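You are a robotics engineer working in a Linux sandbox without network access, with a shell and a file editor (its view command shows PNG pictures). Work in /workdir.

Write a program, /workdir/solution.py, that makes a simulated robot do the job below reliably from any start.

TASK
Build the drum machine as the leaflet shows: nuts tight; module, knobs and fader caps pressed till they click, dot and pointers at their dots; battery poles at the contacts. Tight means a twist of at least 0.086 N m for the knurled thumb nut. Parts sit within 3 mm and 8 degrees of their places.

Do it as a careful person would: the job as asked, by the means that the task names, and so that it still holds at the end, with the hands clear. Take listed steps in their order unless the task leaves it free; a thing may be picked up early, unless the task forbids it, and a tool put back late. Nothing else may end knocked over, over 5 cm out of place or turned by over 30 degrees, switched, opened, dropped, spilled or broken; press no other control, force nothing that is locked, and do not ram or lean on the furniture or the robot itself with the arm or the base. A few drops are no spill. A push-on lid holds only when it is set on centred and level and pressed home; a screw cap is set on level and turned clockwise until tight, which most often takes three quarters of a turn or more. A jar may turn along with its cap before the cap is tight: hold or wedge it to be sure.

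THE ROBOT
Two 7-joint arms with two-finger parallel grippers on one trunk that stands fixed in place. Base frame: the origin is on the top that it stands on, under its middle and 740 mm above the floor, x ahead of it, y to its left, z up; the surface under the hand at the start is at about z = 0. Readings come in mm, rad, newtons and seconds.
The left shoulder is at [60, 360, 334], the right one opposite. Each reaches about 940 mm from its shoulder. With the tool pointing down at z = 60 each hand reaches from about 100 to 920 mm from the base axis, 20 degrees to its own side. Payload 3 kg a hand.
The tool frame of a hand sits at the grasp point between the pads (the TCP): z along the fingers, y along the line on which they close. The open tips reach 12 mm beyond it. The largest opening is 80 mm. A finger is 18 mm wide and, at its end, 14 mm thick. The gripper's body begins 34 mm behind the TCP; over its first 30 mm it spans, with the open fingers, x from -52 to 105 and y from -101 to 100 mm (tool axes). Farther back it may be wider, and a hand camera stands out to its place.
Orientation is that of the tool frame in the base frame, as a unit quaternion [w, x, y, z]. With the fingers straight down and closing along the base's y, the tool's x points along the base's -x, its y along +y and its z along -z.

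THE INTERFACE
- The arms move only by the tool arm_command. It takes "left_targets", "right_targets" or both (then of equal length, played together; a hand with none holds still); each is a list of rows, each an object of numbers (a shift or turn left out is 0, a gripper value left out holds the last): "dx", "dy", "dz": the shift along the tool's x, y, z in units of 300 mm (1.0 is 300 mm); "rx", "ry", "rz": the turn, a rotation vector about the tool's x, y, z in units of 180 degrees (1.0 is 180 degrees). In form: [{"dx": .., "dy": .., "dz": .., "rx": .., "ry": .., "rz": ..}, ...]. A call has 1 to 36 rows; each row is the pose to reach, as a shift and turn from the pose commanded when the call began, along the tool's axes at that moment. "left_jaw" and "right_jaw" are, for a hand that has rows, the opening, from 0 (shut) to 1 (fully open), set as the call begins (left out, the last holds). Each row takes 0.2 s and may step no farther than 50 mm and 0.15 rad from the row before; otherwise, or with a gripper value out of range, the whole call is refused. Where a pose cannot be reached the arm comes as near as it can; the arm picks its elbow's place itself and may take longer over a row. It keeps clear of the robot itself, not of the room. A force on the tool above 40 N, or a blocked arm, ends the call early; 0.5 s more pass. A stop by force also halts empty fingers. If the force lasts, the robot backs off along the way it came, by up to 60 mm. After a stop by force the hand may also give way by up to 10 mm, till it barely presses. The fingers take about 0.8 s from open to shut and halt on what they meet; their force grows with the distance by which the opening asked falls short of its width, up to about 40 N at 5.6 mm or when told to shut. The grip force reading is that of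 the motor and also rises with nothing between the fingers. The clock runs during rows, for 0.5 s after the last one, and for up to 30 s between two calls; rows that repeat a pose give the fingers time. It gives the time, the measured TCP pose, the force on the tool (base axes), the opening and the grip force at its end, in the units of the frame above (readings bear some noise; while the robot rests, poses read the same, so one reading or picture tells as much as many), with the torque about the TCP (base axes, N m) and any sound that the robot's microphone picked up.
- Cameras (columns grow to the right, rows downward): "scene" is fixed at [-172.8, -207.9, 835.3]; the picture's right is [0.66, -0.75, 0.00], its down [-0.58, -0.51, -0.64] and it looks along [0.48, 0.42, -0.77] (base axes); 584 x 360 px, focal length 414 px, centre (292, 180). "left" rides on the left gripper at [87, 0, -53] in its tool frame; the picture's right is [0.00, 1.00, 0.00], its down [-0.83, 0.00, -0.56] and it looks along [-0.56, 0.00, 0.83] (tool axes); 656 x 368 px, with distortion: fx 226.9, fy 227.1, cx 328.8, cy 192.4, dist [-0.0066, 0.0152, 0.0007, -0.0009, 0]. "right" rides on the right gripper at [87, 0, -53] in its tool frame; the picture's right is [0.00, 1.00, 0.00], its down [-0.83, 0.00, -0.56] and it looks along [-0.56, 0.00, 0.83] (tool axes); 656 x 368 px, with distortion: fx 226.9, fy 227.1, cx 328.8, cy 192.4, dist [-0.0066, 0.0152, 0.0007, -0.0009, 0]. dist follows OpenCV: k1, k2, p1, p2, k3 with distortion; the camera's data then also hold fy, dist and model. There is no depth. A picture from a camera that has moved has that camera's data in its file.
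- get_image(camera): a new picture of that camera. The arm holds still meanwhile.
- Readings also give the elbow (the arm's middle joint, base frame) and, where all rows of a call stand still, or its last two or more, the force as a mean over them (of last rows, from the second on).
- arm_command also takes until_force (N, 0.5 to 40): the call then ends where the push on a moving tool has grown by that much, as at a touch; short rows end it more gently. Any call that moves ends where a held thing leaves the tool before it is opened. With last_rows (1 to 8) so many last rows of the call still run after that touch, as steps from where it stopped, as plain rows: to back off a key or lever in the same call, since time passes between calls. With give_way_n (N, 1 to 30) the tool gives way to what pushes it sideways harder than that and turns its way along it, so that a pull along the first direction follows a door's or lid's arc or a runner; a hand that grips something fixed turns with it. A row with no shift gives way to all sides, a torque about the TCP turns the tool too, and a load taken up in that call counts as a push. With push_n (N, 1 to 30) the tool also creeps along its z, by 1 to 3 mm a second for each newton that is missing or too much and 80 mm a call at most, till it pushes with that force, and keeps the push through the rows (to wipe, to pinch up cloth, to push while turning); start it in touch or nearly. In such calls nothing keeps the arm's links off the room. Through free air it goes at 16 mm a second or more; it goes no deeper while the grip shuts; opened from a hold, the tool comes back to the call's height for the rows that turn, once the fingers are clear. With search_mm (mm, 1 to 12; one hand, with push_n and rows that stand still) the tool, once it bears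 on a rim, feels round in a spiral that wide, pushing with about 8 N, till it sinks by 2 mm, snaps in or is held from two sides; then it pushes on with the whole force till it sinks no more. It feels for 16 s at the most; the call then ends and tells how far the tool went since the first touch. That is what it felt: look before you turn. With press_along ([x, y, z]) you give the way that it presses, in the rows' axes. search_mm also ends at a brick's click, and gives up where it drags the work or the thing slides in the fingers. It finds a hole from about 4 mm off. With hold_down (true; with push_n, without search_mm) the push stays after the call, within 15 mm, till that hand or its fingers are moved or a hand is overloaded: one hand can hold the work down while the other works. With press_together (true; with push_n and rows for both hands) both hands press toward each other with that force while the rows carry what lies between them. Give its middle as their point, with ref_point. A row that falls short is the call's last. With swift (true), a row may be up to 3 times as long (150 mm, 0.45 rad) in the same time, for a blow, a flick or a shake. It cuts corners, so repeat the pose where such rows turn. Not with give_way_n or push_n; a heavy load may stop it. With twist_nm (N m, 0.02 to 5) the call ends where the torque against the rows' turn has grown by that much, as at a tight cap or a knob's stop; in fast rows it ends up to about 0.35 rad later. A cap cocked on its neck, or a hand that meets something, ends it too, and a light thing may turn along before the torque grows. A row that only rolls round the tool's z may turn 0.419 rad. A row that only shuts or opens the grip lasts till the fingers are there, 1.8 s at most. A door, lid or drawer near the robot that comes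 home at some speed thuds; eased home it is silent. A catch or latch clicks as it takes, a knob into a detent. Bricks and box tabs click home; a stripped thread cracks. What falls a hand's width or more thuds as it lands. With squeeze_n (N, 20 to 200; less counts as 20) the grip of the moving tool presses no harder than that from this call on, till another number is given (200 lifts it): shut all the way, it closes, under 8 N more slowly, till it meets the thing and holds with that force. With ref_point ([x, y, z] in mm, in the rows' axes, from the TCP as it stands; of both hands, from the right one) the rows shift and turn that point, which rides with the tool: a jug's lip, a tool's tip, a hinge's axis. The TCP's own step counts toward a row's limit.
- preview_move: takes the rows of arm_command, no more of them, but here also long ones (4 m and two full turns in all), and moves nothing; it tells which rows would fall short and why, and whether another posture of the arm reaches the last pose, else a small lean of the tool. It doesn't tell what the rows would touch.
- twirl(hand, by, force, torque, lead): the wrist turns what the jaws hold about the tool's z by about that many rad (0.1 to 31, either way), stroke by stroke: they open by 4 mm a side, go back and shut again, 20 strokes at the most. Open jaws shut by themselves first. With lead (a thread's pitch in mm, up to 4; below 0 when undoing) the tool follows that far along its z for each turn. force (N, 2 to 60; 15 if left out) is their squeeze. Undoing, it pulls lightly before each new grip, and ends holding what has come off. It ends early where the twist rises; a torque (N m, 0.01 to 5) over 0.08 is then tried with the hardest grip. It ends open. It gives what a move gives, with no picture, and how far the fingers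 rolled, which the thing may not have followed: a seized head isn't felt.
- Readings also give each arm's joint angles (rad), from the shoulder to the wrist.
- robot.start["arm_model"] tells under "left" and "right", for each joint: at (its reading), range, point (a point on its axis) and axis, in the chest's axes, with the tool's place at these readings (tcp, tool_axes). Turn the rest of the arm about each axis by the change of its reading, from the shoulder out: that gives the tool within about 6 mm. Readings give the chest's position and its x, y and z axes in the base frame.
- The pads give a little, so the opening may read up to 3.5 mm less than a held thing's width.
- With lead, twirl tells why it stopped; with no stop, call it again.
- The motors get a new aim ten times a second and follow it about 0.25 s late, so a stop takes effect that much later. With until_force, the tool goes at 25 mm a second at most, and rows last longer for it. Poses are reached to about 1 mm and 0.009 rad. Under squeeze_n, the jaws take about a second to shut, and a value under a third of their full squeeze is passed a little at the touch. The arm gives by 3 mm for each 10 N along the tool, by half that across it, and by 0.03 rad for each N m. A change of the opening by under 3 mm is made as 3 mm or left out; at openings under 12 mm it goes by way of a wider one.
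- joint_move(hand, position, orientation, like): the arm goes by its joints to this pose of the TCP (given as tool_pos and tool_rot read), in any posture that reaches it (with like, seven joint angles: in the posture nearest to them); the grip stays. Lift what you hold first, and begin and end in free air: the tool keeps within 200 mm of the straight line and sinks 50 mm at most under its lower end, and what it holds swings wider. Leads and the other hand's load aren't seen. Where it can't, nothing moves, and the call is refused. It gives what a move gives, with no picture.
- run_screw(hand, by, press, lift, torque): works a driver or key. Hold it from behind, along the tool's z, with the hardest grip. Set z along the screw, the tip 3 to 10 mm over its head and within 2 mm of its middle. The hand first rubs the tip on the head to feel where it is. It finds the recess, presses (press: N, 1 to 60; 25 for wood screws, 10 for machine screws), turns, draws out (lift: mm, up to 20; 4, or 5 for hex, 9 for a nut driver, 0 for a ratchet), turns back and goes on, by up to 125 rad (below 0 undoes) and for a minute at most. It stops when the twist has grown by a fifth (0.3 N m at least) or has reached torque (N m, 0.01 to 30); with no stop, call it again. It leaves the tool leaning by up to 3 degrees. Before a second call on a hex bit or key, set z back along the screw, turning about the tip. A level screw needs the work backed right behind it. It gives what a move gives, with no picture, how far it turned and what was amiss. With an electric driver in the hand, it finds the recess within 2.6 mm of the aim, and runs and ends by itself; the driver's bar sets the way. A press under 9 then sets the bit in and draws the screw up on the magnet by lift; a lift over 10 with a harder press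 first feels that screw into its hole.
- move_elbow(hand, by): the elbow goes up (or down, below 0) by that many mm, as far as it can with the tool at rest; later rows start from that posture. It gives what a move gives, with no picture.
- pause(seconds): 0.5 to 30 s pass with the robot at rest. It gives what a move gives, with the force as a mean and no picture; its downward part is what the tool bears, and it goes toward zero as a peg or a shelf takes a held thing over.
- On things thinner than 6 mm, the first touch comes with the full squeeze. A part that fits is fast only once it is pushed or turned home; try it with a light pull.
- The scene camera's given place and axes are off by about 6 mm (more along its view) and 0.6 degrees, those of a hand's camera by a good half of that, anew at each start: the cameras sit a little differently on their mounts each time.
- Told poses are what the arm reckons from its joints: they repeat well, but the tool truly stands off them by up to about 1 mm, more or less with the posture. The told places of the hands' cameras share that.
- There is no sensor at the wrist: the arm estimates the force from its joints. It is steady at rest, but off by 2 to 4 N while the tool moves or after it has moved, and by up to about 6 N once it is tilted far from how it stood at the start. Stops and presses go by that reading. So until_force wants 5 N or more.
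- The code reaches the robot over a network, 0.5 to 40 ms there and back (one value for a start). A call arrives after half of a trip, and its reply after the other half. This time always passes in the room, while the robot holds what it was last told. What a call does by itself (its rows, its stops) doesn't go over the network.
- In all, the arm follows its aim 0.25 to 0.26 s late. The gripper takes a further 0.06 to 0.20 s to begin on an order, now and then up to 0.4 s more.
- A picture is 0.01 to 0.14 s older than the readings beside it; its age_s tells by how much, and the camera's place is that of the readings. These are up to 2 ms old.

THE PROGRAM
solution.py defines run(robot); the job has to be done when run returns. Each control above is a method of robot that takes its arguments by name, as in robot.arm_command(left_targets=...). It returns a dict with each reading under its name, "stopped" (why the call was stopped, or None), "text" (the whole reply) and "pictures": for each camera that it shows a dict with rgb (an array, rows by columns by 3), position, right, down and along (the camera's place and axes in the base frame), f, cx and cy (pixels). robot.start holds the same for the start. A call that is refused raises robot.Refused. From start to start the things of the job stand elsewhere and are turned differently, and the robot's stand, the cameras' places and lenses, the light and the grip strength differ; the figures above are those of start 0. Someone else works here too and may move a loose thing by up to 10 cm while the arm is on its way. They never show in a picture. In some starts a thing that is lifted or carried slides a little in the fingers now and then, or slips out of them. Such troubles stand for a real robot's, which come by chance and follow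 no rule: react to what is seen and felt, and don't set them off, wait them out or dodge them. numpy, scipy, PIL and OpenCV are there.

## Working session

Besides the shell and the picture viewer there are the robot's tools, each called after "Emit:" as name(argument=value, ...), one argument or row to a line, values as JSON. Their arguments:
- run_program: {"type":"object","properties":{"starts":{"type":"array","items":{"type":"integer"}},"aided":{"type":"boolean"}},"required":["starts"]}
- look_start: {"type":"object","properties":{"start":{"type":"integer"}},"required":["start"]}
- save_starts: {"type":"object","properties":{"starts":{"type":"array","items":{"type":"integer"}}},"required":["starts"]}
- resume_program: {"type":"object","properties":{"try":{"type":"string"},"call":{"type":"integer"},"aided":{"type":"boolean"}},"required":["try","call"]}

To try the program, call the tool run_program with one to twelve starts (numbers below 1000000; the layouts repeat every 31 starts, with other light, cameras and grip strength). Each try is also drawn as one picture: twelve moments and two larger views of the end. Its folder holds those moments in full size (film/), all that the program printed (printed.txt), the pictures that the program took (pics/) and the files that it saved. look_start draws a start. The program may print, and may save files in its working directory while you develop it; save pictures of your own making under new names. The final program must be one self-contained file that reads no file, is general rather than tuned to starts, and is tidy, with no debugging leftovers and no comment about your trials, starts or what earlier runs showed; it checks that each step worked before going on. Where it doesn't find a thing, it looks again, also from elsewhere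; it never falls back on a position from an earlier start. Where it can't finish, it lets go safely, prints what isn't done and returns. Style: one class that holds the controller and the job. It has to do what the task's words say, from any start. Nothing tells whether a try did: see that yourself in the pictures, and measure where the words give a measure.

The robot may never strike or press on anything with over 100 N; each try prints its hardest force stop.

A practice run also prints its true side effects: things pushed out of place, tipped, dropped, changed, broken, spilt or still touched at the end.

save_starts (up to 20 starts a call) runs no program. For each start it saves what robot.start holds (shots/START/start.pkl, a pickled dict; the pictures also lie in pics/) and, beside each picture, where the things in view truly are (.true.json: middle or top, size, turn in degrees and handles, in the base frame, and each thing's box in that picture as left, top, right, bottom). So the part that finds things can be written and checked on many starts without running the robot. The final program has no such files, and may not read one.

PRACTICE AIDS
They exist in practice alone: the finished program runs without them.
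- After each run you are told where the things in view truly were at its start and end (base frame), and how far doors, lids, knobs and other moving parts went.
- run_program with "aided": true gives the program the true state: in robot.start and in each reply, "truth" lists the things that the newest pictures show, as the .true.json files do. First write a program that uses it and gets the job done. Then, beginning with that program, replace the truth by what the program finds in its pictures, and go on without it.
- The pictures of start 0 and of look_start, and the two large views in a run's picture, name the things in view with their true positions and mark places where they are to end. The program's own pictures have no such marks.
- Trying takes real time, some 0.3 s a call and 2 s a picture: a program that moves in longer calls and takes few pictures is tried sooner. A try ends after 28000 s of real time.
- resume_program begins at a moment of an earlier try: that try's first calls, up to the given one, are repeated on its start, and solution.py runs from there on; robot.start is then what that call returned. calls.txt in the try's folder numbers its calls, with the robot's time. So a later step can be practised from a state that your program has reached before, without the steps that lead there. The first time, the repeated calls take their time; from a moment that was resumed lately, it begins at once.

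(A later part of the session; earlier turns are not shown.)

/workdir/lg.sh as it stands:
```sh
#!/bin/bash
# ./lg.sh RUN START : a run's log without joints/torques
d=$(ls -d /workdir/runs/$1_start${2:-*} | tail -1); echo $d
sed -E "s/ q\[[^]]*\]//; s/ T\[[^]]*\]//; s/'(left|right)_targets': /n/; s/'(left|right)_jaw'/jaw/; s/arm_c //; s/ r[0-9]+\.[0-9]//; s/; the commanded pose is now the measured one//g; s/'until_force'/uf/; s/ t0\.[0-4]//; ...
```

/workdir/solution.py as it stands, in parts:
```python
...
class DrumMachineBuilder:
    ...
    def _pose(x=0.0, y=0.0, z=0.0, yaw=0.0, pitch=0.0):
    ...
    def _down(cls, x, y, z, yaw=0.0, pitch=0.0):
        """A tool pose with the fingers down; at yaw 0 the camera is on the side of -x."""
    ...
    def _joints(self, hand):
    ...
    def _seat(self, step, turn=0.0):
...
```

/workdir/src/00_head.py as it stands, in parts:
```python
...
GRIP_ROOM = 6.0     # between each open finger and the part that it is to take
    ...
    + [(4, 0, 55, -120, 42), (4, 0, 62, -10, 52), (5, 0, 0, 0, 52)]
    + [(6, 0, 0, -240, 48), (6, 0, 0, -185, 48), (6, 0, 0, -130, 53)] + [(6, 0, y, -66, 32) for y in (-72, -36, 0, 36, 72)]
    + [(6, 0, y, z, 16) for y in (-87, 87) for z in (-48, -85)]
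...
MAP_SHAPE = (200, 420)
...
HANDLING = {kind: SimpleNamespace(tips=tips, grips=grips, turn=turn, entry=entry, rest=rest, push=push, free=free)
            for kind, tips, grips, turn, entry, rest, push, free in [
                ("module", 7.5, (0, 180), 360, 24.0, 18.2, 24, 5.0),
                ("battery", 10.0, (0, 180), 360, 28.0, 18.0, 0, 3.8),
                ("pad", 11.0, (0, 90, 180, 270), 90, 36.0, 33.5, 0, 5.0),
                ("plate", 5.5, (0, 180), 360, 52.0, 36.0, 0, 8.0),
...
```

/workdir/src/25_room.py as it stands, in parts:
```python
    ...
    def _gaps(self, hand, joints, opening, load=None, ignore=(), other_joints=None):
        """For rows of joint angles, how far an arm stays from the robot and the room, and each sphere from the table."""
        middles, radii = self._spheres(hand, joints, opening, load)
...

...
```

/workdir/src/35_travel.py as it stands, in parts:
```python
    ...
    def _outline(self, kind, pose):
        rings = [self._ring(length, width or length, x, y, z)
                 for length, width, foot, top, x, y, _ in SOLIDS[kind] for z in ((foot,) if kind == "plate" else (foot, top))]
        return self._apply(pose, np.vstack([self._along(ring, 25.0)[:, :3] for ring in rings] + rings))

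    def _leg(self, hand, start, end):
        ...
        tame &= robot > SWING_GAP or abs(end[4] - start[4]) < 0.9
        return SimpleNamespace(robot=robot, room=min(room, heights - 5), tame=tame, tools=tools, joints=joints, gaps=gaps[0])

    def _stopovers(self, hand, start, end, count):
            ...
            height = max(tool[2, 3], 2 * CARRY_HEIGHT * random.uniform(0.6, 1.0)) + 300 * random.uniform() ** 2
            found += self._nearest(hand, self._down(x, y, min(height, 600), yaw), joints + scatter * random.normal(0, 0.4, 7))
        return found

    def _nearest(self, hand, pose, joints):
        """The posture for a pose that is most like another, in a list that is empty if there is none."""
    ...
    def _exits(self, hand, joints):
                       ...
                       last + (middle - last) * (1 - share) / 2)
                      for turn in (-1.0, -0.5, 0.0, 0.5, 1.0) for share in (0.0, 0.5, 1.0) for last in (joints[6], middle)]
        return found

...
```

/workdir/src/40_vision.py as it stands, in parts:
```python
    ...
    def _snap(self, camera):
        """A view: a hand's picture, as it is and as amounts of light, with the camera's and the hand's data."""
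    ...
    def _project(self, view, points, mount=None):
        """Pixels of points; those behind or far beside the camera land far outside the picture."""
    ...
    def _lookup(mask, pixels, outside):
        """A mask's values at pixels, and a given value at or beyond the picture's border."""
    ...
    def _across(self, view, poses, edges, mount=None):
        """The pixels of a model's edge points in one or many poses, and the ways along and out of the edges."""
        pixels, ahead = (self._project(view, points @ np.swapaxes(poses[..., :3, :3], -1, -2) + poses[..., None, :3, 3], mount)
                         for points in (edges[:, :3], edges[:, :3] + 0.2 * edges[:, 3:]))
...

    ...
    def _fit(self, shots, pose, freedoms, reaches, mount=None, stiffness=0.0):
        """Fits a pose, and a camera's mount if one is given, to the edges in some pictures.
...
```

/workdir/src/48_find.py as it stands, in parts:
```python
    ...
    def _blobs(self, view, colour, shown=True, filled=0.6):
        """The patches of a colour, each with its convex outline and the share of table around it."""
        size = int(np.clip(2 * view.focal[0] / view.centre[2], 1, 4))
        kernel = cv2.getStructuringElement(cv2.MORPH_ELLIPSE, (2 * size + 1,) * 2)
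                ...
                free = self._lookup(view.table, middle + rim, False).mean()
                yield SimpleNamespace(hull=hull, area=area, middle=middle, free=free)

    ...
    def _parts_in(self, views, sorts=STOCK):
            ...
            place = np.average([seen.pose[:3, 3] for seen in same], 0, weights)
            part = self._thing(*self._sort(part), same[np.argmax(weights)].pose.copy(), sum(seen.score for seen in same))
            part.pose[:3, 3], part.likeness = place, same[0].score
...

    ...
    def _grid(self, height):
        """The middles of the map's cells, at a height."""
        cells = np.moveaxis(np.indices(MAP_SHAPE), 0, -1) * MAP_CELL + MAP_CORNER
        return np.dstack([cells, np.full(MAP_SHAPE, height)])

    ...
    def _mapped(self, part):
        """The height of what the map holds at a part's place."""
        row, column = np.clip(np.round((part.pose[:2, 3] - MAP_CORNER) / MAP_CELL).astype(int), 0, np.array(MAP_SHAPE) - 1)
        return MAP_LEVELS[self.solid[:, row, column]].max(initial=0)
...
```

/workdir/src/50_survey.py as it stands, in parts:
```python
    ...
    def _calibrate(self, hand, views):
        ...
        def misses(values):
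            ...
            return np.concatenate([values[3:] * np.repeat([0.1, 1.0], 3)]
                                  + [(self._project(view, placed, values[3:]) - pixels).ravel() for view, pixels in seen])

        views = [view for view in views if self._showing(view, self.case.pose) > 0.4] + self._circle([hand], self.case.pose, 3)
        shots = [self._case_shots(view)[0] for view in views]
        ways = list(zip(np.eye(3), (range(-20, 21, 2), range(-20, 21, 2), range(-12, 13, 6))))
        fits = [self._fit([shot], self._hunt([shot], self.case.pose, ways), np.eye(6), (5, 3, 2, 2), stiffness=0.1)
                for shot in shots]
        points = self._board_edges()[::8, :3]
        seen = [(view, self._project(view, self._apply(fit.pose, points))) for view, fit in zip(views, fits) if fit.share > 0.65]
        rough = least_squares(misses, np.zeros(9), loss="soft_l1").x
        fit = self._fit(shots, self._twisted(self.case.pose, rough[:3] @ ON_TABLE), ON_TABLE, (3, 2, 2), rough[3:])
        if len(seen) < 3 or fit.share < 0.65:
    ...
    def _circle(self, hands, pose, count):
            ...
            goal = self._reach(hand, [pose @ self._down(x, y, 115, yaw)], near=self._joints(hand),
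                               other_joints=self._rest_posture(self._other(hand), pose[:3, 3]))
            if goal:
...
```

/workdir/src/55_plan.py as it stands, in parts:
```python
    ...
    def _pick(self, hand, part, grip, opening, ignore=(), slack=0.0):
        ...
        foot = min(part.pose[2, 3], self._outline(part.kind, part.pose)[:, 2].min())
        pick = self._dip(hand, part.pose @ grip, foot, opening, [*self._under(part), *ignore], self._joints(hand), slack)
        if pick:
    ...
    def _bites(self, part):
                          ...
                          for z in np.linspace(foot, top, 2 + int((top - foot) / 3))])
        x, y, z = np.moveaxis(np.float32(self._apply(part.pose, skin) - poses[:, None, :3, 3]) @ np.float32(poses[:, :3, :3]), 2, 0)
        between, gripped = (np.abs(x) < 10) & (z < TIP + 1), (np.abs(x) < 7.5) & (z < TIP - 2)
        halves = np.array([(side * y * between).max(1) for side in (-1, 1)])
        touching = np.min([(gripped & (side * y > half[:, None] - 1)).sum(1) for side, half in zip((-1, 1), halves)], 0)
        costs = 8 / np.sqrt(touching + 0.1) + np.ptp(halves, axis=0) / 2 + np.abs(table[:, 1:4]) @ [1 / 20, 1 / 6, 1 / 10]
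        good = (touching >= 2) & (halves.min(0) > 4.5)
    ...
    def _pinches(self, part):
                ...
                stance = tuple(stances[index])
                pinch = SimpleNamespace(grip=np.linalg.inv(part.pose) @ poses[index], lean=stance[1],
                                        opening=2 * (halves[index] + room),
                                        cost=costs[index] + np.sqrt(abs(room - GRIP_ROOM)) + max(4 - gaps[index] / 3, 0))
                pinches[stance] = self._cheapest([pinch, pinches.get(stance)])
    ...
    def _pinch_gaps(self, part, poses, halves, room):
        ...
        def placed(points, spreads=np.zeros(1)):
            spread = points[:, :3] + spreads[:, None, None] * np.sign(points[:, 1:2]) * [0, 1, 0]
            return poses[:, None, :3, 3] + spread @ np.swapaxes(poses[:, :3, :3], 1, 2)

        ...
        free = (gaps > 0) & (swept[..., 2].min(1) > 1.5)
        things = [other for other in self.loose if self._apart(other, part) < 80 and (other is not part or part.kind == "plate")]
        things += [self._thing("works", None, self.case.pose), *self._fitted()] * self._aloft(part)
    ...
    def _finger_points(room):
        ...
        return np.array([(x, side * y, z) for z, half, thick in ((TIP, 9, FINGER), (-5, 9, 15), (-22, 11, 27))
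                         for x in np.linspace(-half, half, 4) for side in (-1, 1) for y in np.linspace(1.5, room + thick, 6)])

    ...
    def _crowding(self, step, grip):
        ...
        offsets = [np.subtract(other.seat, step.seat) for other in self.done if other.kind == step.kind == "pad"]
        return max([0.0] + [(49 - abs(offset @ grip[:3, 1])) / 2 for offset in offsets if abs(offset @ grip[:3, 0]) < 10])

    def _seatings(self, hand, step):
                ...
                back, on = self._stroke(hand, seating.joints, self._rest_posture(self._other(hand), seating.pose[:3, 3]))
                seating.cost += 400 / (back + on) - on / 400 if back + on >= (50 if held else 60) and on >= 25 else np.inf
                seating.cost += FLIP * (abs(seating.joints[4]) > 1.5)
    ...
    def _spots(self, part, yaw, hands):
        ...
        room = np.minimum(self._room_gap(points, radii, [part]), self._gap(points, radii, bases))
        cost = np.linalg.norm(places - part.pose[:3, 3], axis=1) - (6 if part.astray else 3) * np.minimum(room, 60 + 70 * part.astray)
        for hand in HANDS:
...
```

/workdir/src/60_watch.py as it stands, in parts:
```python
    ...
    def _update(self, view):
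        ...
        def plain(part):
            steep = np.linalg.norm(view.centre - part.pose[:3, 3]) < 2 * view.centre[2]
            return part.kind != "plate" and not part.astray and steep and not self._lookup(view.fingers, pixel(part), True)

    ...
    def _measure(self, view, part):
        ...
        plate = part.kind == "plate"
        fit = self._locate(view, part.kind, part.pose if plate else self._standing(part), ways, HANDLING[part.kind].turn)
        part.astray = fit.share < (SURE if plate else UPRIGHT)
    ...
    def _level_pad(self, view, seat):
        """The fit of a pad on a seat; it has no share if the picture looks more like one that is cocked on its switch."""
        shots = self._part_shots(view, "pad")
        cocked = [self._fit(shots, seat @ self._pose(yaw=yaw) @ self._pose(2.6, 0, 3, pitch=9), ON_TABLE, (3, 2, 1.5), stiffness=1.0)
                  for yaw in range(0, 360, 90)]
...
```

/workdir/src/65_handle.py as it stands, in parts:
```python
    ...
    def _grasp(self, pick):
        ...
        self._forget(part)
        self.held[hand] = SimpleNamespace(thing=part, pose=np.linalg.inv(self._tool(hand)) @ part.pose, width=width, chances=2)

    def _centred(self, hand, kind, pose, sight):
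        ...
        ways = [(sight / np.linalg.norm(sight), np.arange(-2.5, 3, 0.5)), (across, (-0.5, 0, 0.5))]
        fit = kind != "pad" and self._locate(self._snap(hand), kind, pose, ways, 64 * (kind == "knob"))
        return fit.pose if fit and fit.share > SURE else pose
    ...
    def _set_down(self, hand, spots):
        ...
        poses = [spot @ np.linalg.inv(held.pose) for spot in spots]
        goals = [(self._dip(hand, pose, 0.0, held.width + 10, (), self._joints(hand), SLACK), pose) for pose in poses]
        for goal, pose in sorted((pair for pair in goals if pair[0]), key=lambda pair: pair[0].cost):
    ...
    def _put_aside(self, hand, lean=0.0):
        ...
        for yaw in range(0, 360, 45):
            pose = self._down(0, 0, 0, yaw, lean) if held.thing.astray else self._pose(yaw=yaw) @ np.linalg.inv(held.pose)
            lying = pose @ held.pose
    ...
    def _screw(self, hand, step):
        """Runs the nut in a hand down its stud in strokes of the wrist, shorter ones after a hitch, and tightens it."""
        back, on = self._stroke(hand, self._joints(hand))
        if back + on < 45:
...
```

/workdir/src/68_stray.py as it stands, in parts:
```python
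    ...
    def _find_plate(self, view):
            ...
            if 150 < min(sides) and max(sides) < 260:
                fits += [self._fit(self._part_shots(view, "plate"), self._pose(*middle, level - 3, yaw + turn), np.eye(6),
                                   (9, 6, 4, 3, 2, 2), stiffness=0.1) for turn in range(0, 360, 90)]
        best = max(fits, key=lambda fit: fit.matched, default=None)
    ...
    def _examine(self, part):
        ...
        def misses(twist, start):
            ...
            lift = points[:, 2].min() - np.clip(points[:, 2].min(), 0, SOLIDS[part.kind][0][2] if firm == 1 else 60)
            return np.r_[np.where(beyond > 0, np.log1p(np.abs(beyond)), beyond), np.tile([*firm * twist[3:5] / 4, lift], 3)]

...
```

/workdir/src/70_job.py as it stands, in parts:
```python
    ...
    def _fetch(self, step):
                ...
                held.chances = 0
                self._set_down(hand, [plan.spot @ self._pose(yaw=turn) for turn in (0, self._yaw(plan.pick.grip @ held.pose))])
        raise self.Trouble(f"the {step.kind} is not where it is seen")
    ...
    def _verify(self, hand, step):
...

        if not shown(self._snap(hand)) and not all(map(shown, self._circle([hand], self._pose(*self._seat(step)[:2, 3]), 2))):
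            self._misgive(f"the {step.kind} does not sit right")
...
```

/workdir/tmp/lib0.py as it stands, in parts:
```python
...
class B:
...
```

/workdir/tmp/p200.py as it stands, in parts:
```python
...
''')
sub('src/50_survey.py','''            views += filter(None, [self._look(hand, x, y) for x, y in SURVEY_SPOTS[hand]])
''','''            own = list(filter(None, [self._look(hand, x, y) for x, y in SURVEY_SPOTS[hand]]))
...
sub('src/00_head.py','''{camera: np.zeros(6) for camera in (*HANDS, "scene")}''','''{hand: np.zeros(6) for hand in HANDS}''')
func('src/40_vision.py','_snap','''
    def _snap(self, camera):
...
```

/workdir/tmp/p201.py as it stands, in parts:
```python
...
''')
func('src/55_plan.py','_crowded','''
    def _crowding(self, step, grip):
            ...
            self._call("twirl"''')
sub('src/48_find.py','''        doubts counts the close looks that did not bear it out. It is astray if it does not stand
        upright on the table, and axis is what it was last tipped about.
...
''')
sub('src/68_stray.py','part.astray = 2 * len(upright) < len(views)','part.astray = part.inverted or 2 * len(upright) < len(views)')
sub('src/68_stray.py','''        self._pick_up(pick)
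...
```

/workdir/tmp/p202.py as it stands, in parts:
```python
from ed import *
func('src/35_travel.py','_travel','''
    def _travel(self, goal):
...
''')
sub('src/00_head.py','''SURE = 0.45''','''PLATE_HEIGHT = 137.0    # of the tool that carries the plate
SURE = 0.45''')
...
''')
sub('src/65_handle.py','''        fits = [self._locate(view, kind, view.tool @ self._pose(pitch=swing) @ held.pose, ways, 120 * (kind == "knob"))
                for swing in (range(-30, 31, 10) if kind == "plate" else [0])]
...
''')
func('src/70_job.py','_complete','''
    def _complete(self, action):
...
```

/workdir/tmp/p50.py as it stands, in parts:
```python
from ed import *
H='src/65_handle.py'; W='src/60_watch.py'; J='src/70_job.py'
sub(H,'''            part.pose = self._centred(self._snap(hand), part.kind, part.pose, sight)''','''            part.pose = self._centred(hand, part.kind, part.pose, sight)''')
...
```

```bash
cd /workdir && ./lg.sh 050 281 | sed -n '/HOVER\|MEAS\|plate/,$p' | head -120
```

```text
FOUND plate ('[171.14 626.02 0. ] y91.1', np.float64(1.0))
 TRUTH drum machine case [320.0, 285.0, 26.0] -90.0 0 [0.0, 52.0]
LOOSE 19 [('plate', 'cream', 1.0), ('knob', 'black', 4.3), ('knob', 'black', 3.8)]
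STEP 0 plate cream t88 real 110 call 56
 #57 joint l {} -> [437.7 45.1 245.6] y-69.1 F[1.1, 0.6, 0.2] w80.0 g0.0 t98 
 REFUSED joint_move {} joint_move was refused: it found no way there; nothing moved to [349.43 285.6 92.5 ] q [1.67 0.57 -1.57 2.92 1.24 0.6 0.49] from [0.52 -0.14 -1.21 2.37 -0.17 0.83 0.64] other [1.02 -0.13 -1.95 1.1 -0.02 1.98 0.01]
 #58 joint l {} -> [419.8 242.1 116.5] y-75.4 t12.6 F[0.8, -2.2, 1.2] w80.0 g0.1 t100 
 REFUSED joint_move {} joint_move was refused: it found no way there; nothing moved to [349.43 285.6 92.5 ] q [1.67 0.57 -1.57 2.92 1.24 0.6 0.49] from [1.08 0.2 -1.37 2.65 0.51 0.7 0.58] other [1.02 -0.13 -1.95 1.11 -0.02 1.98 0.01]
 #59 joint l {} -> [385.5 277.8 92.8] y-81.7 t9.9 F[1.6, -0.6, 1.9] w80.0 g0.1 t102 
 REFUSED joint_move {} joint_move was refused: it found no way there; nothing moved to [349.43 285.6 92.5 ] q [1.67 0.57 -1.57 2.92 1.24 0.6 0.49] from [1.35 0.36 -1.47 2.77 0.84 0.66 0.54] other [1.02 -0.13 -1.95 1.1 -0.02 1.98 0.01]
 REFUSED joint_move {} joint_move was refused: it found no way there; nothing moved to [365.6 285.49 88.62] q [1.51 0.47 -1.52 2.85 1.05 0.63 0.51] from [1.35 0.36 -1.47 2.77 0.84 0.66 0.54] other [1.02 -0.13 -1.95 1.1 -0.02 1.98 0.01]
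 #60 l {n2} -> [353.9 286.6 90.4] y-88.8 t2.1 F[-0.6, -0.7, -0.4] w80.0 g0.1 t103 
 #61 l {n1} -> [349.7 285.6 91.9] y-89.8 F[-0.1, -0.1, 0.0] w80.0 g0.1 t104 
 #62 l {n1} -> [349.8 285.5 91.9] y-89.8 F[-0.3, -0.3, 0.2] w80.0 g0.1 t105 
 #63 pic 18 left survey
 fit 2 3 [320.81 284.96 0. ] y-89.9 d [0.39 -0.57 0. 0. 0. -0.07] 305 0.89
 fit 1 6 [320.86 285. 0.39] y-89.9 d [0.05 0.04 0.39 -0.08 -0. 0.03] 267 0.93
 HOVER left [171.14 626.02 0. ] y91.1 grip [0. 29. 17.5] y-0.0 t0.0 w 30 cost 12.7
 #64 joint l {} -> [371.8 580.9 120. ] y1.9 F[-0.4, -1.9, -0.2] w80.0 g0.1 t109 
 #65 joint l {} -> [360.7 772.9 185.1] y74.0 t31.0 F[0.1, -2.8, 2.4] w80.0 g0.2 t112 
 #66 joint l {} -> [142.1 625.2 92.8] y91.0 F[-1.2, 0.2, 0.8] w80.0 g0.1 t115 
 #67 l {n1} -> [142. 625.3 92.6] y91.0 F[-1.3, 0.1, 0.6] w80.0 g0.0 t116 
 #68 pic 19 left hover plate
 fit 1 6 [170.69 625.29 0.32] y91.1 d [-0.45 -0.73 0.32 0.15 0.03 0.05] 394 1.0
 #69 l {uf: 12, n4, jaw: 29.8} -> [141.6 624.7 18. ] y91.0 F[-0.8, -0.1, 1.2] w29.4 g0.0 t120 
 #70 l {'squeeze_n': 200, n1, jaw: 0.0} -> [141.5 624.7 17.9] y91.0 F[-1.0, -0.5, 1.1] w17.8 g44.1 t121 
 #71 pic 20 left grasp plate
 fit 1 6 [170.29 625.08 0. ] y91.1 d [-0.16 -0.2 -0.32 0.08 0. 0.01] 300 1.0
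 HELD [0.25 28.8 17.88] y-0.1
 #72 l {n2} -> [141.3 623.3 92.5] y91.0 F[-0.7, -2.4, -2.7] w17.8 g44.1 t122 
 #73 joint l {} -> [140.9 623. 136.5] y91.3 F[0.2, 0.5, -3.0] w17.8 g43.8 t123 
 #74 joint l {} -> [251.6 566.6 112.4] y32.3 F[-0.4, 0.3, -1.0] w17.8 g44.3 t126 
 REFUSED joint_move {} joint_move was refused: it found no way there; nothing moved to [360.19 773.53 185.12] q [0.77 0.1 0. 2.5 -1.38 0. 1.98] from [1.87 0.35 -1.24 2.62 -2.43 -0.52 2.59] other [1.02 -0.13 -1.94 1.11 -0.02 1.98 0.01]
 #75 joint l {} -> [288.7 694.8 111.5] y24.8 t18.8 F[-0.3, -2.4, -2.8] w17.8 g44.6 t128 
 #76 joint l {} -> [360.2 773.8 184.9] y13.8 t30.8 F[-0.8, -1.6, -1.6] w17.8 g44.2 t129 
 #77 joint l {} -> [446.9 524.2 221.5] y-21.6 F[-0.1, -1.0, -0.8] w17.8 g44.4 t133 
 REFUSED joint_move {} joint_move was refused: it found no way there; nothing moved to [442.13 396.72 149.44] q [2.06 0.34 -1.85 2.74 0.62 0.58 1.03] from [1.49 -0.45 -1.12 2.6 -0.56 0.83 1.19] other [1.02 -0.13 -1.94 1.11 -0.02 1.98 0.01]
 #78 joint l {} -> [406.9 482.6 126.6] y-46.6 t14.8 F[-0.4, 0.9, -1.4] w17.8 g44.1 t134 
 REFUSED joint_move {} joint_move was refused: it found no way there; nothing moved to [442.13 396.72 149.44] q [2.06 0.34 -1.85 2.74 0.62 0.58 1.03] from [1.84 -0.12 -1.55 2.66 -0.07 0.73 1.18] other [1.01 -0.13 -1.94 1.11 -0.02 1.98 0.01]
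 #79 joint l {} -> [415.7 445.7 120.8] y-61.3 t11.4 F[-0.6, 1.2, -3.7] w17.8 g43.7 t136 
 #80 joint l {} -> [442. 396.5 150. ] y-78.5 F[-1.7, 1.0, -2.0] w17.8 g44.0 t137 
 REFUSED joint_move {} joint_move was refused: it found no way there; nothing moved to [349.56 284.77 137. ] q [1.87 0.79 -1.82 2.94 1.15 0.86 0.55] from [2.1 0.31 -1.9 2.75 0.56 0.56 1.07] other [1.02 -0.13 -1.94 1.11 -0.02 1.98 0.01]
 #81 joint l {} -> [397.6 340.9 140.9] y-83.8 t2.5 F[0.6, 0.7, -2.0] w17.8 g43.5 t138 
 REFUSED joint_move {} joint_move was refused: it found no way there; nothing moved to [349.56 284.77 137. ] q [1.87 0.79 -1.82 2.94 1.15 0.86 0.55] from [1.95 0.57 -1.81 2.83 0.89 0.74 0.79] other [1.01 -0.13 -1.94 1.11 -0.02 1.98 0.01]
 #82 joint l {} -> [372.1 311. 137.7] y-87.2 t1.6 F[-1.1, 1.0, -1.8] w17.8 g44.1 t139 
 REFUSED joint_move {} joint_move was refused: it found no way there; nothing moved to [349.56 284.77 137. ] q [1.87 0.79 -1.82 2.94 1.15 0.86 0.55] from [1.92 0.66 -1.83 2.89 1.01 0.78 0.68] other [1.01 -0.13 -1.94 1.11 -0.02 1.98 0.01]
 #83 l {n1} -> [348.9 285.2 136.6] y-90.1 F[0.1, -0.5, -1.6] w17.8 g43.6 t140 
 #84 l {n1} -> [349.3 285.4 136.8] y-90.1 F[0.2, -0.5, -1.3] w17.8 g44.0 t141 
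 #85 pic 21 left seat plate
 fit 1 6 [319.31 277.06 119.85] y-90.5 t37.9 d [-1.09 1.75 -2.38 -2.71 -0.45 -0.49] 27 0.09
 fit 1 6 [319.21 274.83 117.1 ] y-89.3 t35.9 d [-1.18 1.82 -1.85 -0.61 -1.15 0.75] 33 0.11
 fit 1 6 [320.34 273.82 115.76] y-89.3 t35.7 d [-0.04 3.1 0.08 -0.47 -0.2 0.73] 29 0.1
 fit 1 6 [319.37 277.11 119.64] y-89.8 t31.5 d [-1.03 -0.06 -1.46 -3.28 -1.95 0.17] 49 0.17
 fit 1 6 [319.13 275.75 117.46] y-89.9 t30.0 d [-1.26 0.46 -0.1 -1.73 -1.34 0.09] 47 0.16
 fit 1 6 [318.38 273.36 114.26] y-89.9 t26.9 d [-2. -0.05 0.22 1.3 -1.02 0.12] 53 0.18
 fit 1 6 [319.66 279.79 119.18] y-89.9 t20.9 d [-0.75 0.63 -1.03 0.34 -0.85 0.13] 46 0.14
 fit 1 6 [319.15 278.15 117.47] y-90.3 t21.8 d [-1.24 0.43 0.99 -0.55 -0.67 -0.3 ] 38 0.12
 fit 1 6 [323.04 277.17 112.22] y-90.6 t20.1 d [2.66 0.88 -0.52 1.32 2.28 -0.62] 44 0.13
 fit 1 6 [320.23 281.02 118.71] y-89.6 t13.5 d [-0.18 -0.21 -0.86 0.72 -0.99 0.39] 46 0.15
 fit 1 6 [318.29 279.51 115.41] y-90.0 t14.4 d [-2.11 -0.76 -0.28 -0.14 0.57 0. ] 52 0.16
 fit 1 6 [321.01 278.46 111.98] y-89.5 t13.1 d [0.63 -0.84 0.17 1.09 -0.11 0.42] 34 0.1
 fit 1 6 [319.98 285.95 119. ] y-89.9 d [-0.43 2.57 -0.18 7.2 -0.21 0.01] 260 0.87
 fit 1 6 [319.51 282.31 116.28] y-89.3 t5.9 d [-0.89 -0.58 1.06 1.53 -1.76 0.7 ] 64 0.21
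 fit 1 6 [319.19 280.8 113.84] y-89.5 t7.2 d [-1.2 -1.6 2.59 0.05 -1.19 0.49] 63 0.2
 fit 1 6 [319.97 285.96 119.01] y-89.9 d [-0.44 0.41 -0.06 0.2 -0.21 0.02] 260 0.87
 fit 1 6 [319.97 285.95 119. ] y-89.9 d [-0.43 0.4 3.93 0.2 -0.2 0.02] 260 0.87
 fit 1 6 [315.74 281.47 109.26] y-89.7 t1.8 d [-4.65 -4.08 -1.81 0.4 -2.04 0.24] 74 0.23
 fit 1 6 [320.26 286.33 119.65] y-91.1 t2.4 d [-0.16 -1.39 0.43 -4.37 -0.05 -1.13] 79 0.25
 fit 1 6 [319.75 286.36 115.15] y-89.7 t4.1 d [-0.65 -1.85 -0.09 -2.75 -0.84 0.23] 83 0.25
 fit 1 6 [319.87 286.94 112.24] y-89.7 t7.1 d [-0.52 -1.75 0.97 0.28 -0.63 0.18] 92 0.27
 fit 1 6 [320.27 289.23 117.56] y-89.9 t14.3 d [-0.15 -0.63 -2.06 0.56 -0.57 -0.03] 66 0.21
 fit 1 6 [319.77 289.07 116.79] y-89.2 t13.8 d [-0.64 -1.75 1.05 0.07 -0.63 0.72] 63 0.2
 fit 1 6 [320.55 291.31 111.01] y-90.1 t14.4 d [0.15 -0.48 -0.85 0.66 0.07 -0.18] 49 0.15
 fit 1 6 [320.86 291.91 121.57] y-89.4 t20.1 d [0.44 -0.01 1.28 -0.68 0.09 0.48] 50 0.16
 fit 1 6 [319.63 292.43 116.9 ] y-89.9 t20.7 d [-0.78 -0.93 0.35 -0.06 -0.25 0.04] 48 0.15
 fit 1 6 [319. 293.46 112.22] y-94.2 t18.0 d [-1.4 -1.33 -0.6 -2.83 1.38 -4.27] 27 0.08
 fit 1 6 [319.32 295.83 122.62] y-89.3 t28.2 d [-1.11 1.93 1.42 0.44 -0.87 0.56] 36 0.11
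 fit 1 6 [320.44 294.62 117.42] y-89.6 t27.0 d [0.02 -1.15 -0.25 -0.8 -0.59 0.32] 39 0.12
 fit 1 6 [320.52 296.14 114. ] y-89.9 t26.3 d [0.11 -1.52 -0.14 -1.45 -0.26 0.04] 40 0.12
 fit 1 6 [322.07 296.2 122.01] y-89.2 t35.3 d [1.63 0.45 -0.34 0.52 -0.44 0.67] 36 0.11
 fit 1 6 [321.78 298.53 118.74] y-90.4 t33.3 d [1.35 0.49 -0.33 -1.47 -0.13 -0.52] 43 0.13
 fit 1 6 [321.89 298.72 117. ] y-90.0 t32.5 d [1.47 -1.62 1.21 -2.28 0.75 -0.07] 29 0.09
 HOLD plate [-0.44 0.4 -0.06 0.2 -0.21 0.02] True
 #86 l {uf: 12, n4} -> [349.8 284.6 74.6] y-90.0 F[-1.2, -0.2, -0.3] w17.8 g44.3 t145 
 #87 l {n3} -> [349.9 284.7 74.2] y-90.0 F[-1.4, 0.1, -1.0] w17.8 g44.0 t146 
 #88 l {n3} -> [350.3 284.7 74.6] y-90.0 F[-2.5, 0.3, -1.5] w17.8 g44.3 t148 
 ALIGNED [-0.14 -0.18 -0.36 0.19 -0.01 -0.08]
 #89 l {uf: 9, n10} -> [350.6 284.4 64.8] y-90.0 F[-0.6, 0.2, -2.1] w17.8 g44.7 t149 STOP stopped in row 6 (left hand): TOUCH 
 INSERTED plate foot-rest 10.6 off [0.44 -0.12 10.56 -0.03 0.01 0.08]
TROUBLE attempt the plate does not go into its seat @ ['_insert', '_insert']
 #90 l {n3} -> [350.4 285. 96.5] y-90.0 F[1.2, -0.4, -1.8] w17.8 g43.6 t152 
STEP 0 plate cream t152 real 199 call 90
RELAY left plate
 #91 joint l {} -> [300.7 680.1 136.7] y-45.3 F[0.1, -1.2, -1.4] w17.8 g44.2 t158 
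 #92 l {n1} -> [300.9 680. 136.8] y-45.4 F[0.1, -1.2, -1.6] w17.8 g44.3 t158 
 #93 pic 22 left setdown
 #94 l {uf: 12, n3} -> [301.3 680.5 38.1] y-45.4 F[-0.3, -0.3, -0.7] w17.8 g44.4 t163 
 #95 l {uf: 8, n10} -> [300.9 680.1 18. ] y-45.4 F[-0.9, 0.3, 4.5] w17.8 g43.5 t166 
 #96 l {n1, jaw: 25.8} -> [300.8 680. 18.1] y-45.4 F[1.3, 0.0, -0.3] w25.8 g0.0 t167 
 #97 l {n4} -> [300.8 680.1 95.3] y-45.4 F[0.3, 0.1, 0.2] w25.8 g0.0 t168 
TROUBLE attempt the plate has to be taken anew @ ['_deliver', '_deliver']
STEP 0 plate cream t168 real 226 call 97
 #98 joint l {} -> [550.7 687.4 237.7] y-47.6 F[0.5, 0.2, -1.1] w25.8 g0.0 t173 
 REFUSED joint_move {} joint_move was refused: it found no way there; nothing moved to [349.86 285.18 92.89] q [1.67 0.53 -1.58 2.93 1.21 0.57 0.51] from [1.41 0.35 -0.88 2.02 0.33 0.93 1.19] other [1.01 -0.13 -1.94 1.11 -0.02 1.98 0.01]
 #99 joint l {} -> [492.8 480.9 124.3] y-65.9 t6.0 F[1.2, -0.4, 1.4] w25.8 g0.1 t175 
 REFUSED joint_move {} joint_move was refused: it found no way there; nothing moved to [349.86 285.18 92.89] q [1.67 0.53 -1.58 2.93 1.21 0.57 0.51] from [1.52 0.41 -1.2 2.48 0.73 0.73 0.88] other [1.01 -0.13 -1.94 1.11 -0.02 1.98 0.01]
 #100 joint l {} -> [437.4 382. 102. ] y-77.1 t4.1 F[0.0, 0.6, 1.0] w25.8 g0.1 t176 
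 REFUSED joint_move {} joint_move was refused: it found no way there; nothing moved to [349.86 285.18 92.89] q [1.67 0.53 -1.58 2.93 1.21 0.57 0.51] from [1.6 0.46 -1.39 2.69 0.95 0.64 0.71] other [1.01 -0.13 -1.94 1.11 -0.02 1.98 0.01]
 #101 joint l {} -> [402.2 336.3 95.4] y-82.9 t2.7 F[0.4, -0.1, 0.2] w25.8 g0.1 t177 
 REFUSED joint_move {} joint_move was refused: it found no way there; nothing moved to [349.86 285.18 92.89] q [1.67 0.53 -1.58 2.93 1.21 0.57 0.51] from [1.63 0.49 -1.48 2.79 1.06 0.61 0.62] other [1.01 -0.13 -1.94 1.11 -0.02 1.98 0.01]
 #102 l {n3} -> [349.2 285.4 92.6] y-89.9 F[-0.2, 0.0, 2.1] w25.8 g0.1 t178 
 #103 l {n1} -> [349.3 285.4 92.7] y-89.8 F[-0.3, 0.2, 2.1] w25.8 g0.1 t179 
 #104 pic 23 left recover
 fit 2 3 [320.96 285.47 0. ] y-89.8 d [0.1 0.47 0. 0. 0. 0.08] 254 0.94
 fit 1 6 [321. 285.49 0.29] y-89.8 d [0.04 0.02 0.29 -0.06 0.02 0.01] 226 0.95
 HOVER left [279.68 659.9 0. ] y-45.2 grip [0. 29. 17.5] y-0.0 t0.0 w 30 cost 0.4
 #105 joint l {} -> [418.7 285.7 137.3] y-90.0 F[-2.1, 0.5, 0.6] w25.8 g0.0 t181 
 #106 joint l {} -> [300.5 680.8 92.5] y-45.4 F[0.4, -1.5, -0.1] w25.8 g0.1 t184 
 #107 l {n1} -> [300.7 680.4 92.4] y-45.5 F[0.1, -1.7, -0.1] w25.8 g0.1 t185 
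 #108 pic 24 left hover plate
```

```bash
cd /workdir && cp solution.py tmp/before.py && cd tmp && cat > e1.py <<'E'
from ed import *
import glob,re
def wrap(f,a,cut,indent):
    """breaks the line that holds a before cut"""
    p='/workdir/src/'+f; L=open(p).read().split('\n')
    i=[k for k,l in enumerate(L) if a in l and len(l)>120]; assert len(i)==1,(f,a,i)
    l=L[i[0]]; j=l.rindex(cut) if isinstance(indent,str) and indent.startswith('R') else l.index(cut)
    n=indent if isinstance(indent,int) else l.index(indent.lstrip('R'))+len(indent.lstrip('R'))
    L[i[0]:i[0]+1]=[l[:j].rstrip(),' '*n+l[j:]]
    open(p,'w').write('\n'.join(L))
wrap('00_head.py','(6, 0, 0, -240, 48)','+ [(6, 0, y, -66',4)
sub('src/25_room.py','"""For rows of joint angles, how far an arm stays from the robot and the room, and each sphere from the table."""','"""For rows of joint angles, an arm\'s gaps to the robot and to the room, and each sphere\'s to the table."""')
wrap('35_travel.py','for z in ((foot,)','for z in ((foot,)',17)
wrap('35_travel.py','tame=tame, tools=tools','tools=tools','SimpleNamespace(')
wrap('35_travel.py','found += self._nearest(hand, self._down','joints + scatter','self._nearest(')
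wrap('35_travel.py','for turn in (-1.0','for last in',22)
wrap('40_vision.py','np.swapaxes(poses','+ poses[..., None, :3, 3]','self._project(')
wrap('48_find.py','same[np.argmax(weights)]','sum(seen.score','self._thing(')
wrap('48_find.py','row, column = np.clip','0, np.array(MAP_SHAPE)','np.clip(')
wrap('50_survey.py','values[3:]) - pixels','for view, pixels',37)
sub('src/50_survey.py','''self.case.pose) > 0.4] + self._circle([hand], self.case.pose, 3)''','''self.case.pose) > 0.4]
        views += self._circle([hand], self.case.pose, 3)''')
wrap('50_survey.py','seen = [(view','for view, fit in',16)
wrap('55_plan.py','pick = self._dip(hand, part.pose @ grip','self._joints(hand), slack','self._dip(')
wrap('55_plan.py','x, y, z = np.moveaxis','@ np.float32(poses','np.moveaxis(')
sub('src/55_plan.py','costs = 8 / np.sqrt(touching + 0.1) + np.ptp(halves, axis=0) / 2 + np.abs(table[:, 1:4]) @ [1 / 20, 1 / 6, 1 / 10]','costs = (8 / np.sqrt(touching + 0.1) + np.ptp(halves, axis=0) / 2\n                 + np.abs(table[:, 1:4]) @ [1 / 20, 1 / 6, 1 / 10])')
sub('src/55_plan.py','''                pinch = SimpleNamespace(grip=np.linalg.inv(part.pose) @ poses[index], lean=stance[1],
                                        opening=2 * (halves[index] + room),
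                                        cost=costs[index] + np.sqrt(abs(room - GRIP_ROOM)) + max(4 - gaps[index] / 3, 0))''','''                pinch = SimpleNamespace(
                    grip=np.linalg.inv(part.pose) @ poses[index], lean=stance[1], opening=2 * (halves[index] + room),
                    cost=costs[index] + np.sqrt(abs(room - GRIP_ROOM)) + max(4 - gaps[index] / 3, 0))''')
wrap('55_plan.py','things = [other for other in self.loose','if self._apart',18)
wrap('55_plan.py','for x in np.linspace(-half','for side in',25)
wrap('55_plan.py','return max([0.0]','for offset in offsets','[0.0] + [')
wrap('55_plan.py','back, on = self._stroke','self._rest_posture','self._stroke(')
sub('src/55_plan.py','seating.cost += 400 / (back + on) - on / 400 if back + on >= (50 if held else 60) and on >= 25 else np.inf','seating.cost += (400 / (back + on) - on / 400\n                                 if back + on >= (50 if held else 60) and on >= 25 else np.inf)')
sub('src/55_plan.py','cost = np.linalg.norm(places - part.pose[:3, 3], axis=1) - (6 if part.astray else 3) * np.minimum(room, 60 + 70 * part.astray)','cost = (np.linalg.norm(places - part.pose[:3, 3], axis=1)\n                - (6 if part.astray else 3) * np.minimum(room, 60 + 70 * part.astray))')
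sub('src/60_watch.py','return part.kind != "plate" and not part.astray and steep and not self._lookup(view.fingers, pixel(part), True)','return (part.kind != "plate" and not part.astray and steep\n                    and not self._lookup(view.fingers, pixel(part), True))')
wrap('60_watch.py','fit = self._locate(view, part.kind','ways, HANDLING','self._locate(')
sub('src/60_watch.py','"""The fit of a pad on a seat; it has no share if the picture looks more like one that is cocked on its switch."""','"""The fit of a pad on a seat; it has no share if the picture looks more like a pad cocked on its switch."""')
wrap('60_watch.py','cocked = [self._fit','ON_TABLE, (3','self._fit(')
wrap('65_handle.py','self.held[hand] = SimpleNamespace','width=width','SimpleNamespace(')
sub('src/65_handle.py','pose = self._down(0, 0, 0, yaw, lean) if held.thing.astray else self._pose(yaw=yaw) @ np.linalg.inv(held.pose)','pose = (self._down(0, 0, 0, yaw, lean) if held.thing.astray\n                    else self._pose(yaw=yaw) @ np.linalg.inv(held.pose))')
sub('src/68_stray.py','''yaw + turn), np.eye(6),
                                   (9, 6, 4''','''yaw + turn),
                                   np.eye(6), (9, 6, 4''')
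wrap('68_stray.py','return np.r_[np.where(beyond','np.tile([*firm','np.r_[')
wrap('70_job.py','self._set_down(hand, [plan.spot','for turn in','self._set_down(hand, [')
sub('src/70_job.py','''        if not shown(self._snap(hand)) and not all(map(shown, self._circle([hand], self._pose(*self._seat(step)[:2, 3]), 2))):''','''        if (not shown(self._snap(hand))
                and not all(map(shown, self._circle([hand], self._pose(*self._seat(step)[:2, 3]), 2)))):''')
for p in sorted(glob.glob('/workdir/src/[0-9]*.py')):
    s=open(p).read().strip('\n')+'\n'
    open(p,'w').write(('' if '00_' in p else '\n\n' if '99_' in p else '\n')+s)
E
python3 e1.py && cd .. && ./build.sh && awk 'length>120 {print FILENAME":"FNR": "$0}' src/*.py; python3 - <<'E'
import ast,difflib
a,b=(ast.unparse(ast.parse(open(f).read())).split('\n') for f in ('/workdir/tmp/before.py','/workdir/solution.py'))
print('\n'.join(l for l in difflib.unified_diff(a,b,n=0,lineterm='')))
s=open('/workdir/solution.py').read()
t=ast.parse(s)
names={n.id for n in ast.walk(t) if isinstance(n,ast.Name) and isinstance(n.ctx,ast.Load)}|{n.attr for n in ast.walk(t) if isinstance(n,ast.Attribute) and isinstance(n.ctx,ast.Load)}
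print('unused:',[n.name for n in ast.walk(t) if isinstance(n,ast.FunctionDef) and n.name not in names],[x.id for n in t.body if isinstance(n,ast.Assign) for x in n.targets if x.id not in names],[al.asname or al.name for n in t.body if isinstance(n,(ast.Import,ast.ImportFrom)) for al in n.names if (al.asname or al.name) not in names])
print({n.attr for n in ast.walk(t) if isinstance(n,ast.Attribute) and isinstance(n.ctx,ast.Store)}-names)
print('triple blanks',s.count('\n\n\n'))
E
grep -n "print(\|open(\|truth\|start " solution.py
```

```text
2251 solution.py
--- 
+++ 
@@ -293 +293 @@
-        """For rows of joint angles, how far an arm stays from the robot and the room, and each sphere from the table."""
+        """For rows of joint angles, an arm's gaps to the robot and to the room, and each sphere's to the table."""
@@ -1095 +1095,2 @@
-        views = [view for view in views if self._showing(view, self.case.pose) > 0.4] + self._circle([hand], self.case.pose, 3)
+        views = [view for view in views if self._showing(view, self.case.pose) > 0.4]
+        views += self._circle([hand], self.case.pose, 3)
@@ -1418 +1419 @@
-        """The fit of a pad on a seat; it has no share if the picture looks more like one that is cocked on its switch."""
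+        """The fit of a pad on a seat; it has no share if the picture looks more like a pad cocked on its switch."""
unused: ['__init__'] [] []
set()
triple blanks 2
250:            rows.append(np.c_[start + steps[:, None] * way, np.tile(way, (count, 1))])
425:        start = self.aim[hand]
549:            joints = start + share * (end - start)
585:        start = self._joints(hand)
1208:        """Takes both hands from where they start to a height that clears all that stands about."""
1947:        fit, start = min(((least_squares(misses, np.zeros(6), loss="soft_l1", args=(start,), max_nfev=30), start)
1948:                          for start in starts), key=lambda pair: pair[0].cost)
2137:        print(f"Not sure: {reason}.")
2242:            print(f"Stopped: {trouble}.")
2243:            print("Not done:", ", ".join(f"{step.colour} {step.kind}" for step in self._undone()))
2247:            print(f"The hands could not be taken away: {trouble}.")
```

```bash
cd /workdir && cp solution.py tmp/final_v1.py && md5sum solution.py
```

```text
e7a354d54add317d2bd1f5cb70aac7c7  solution.py
```

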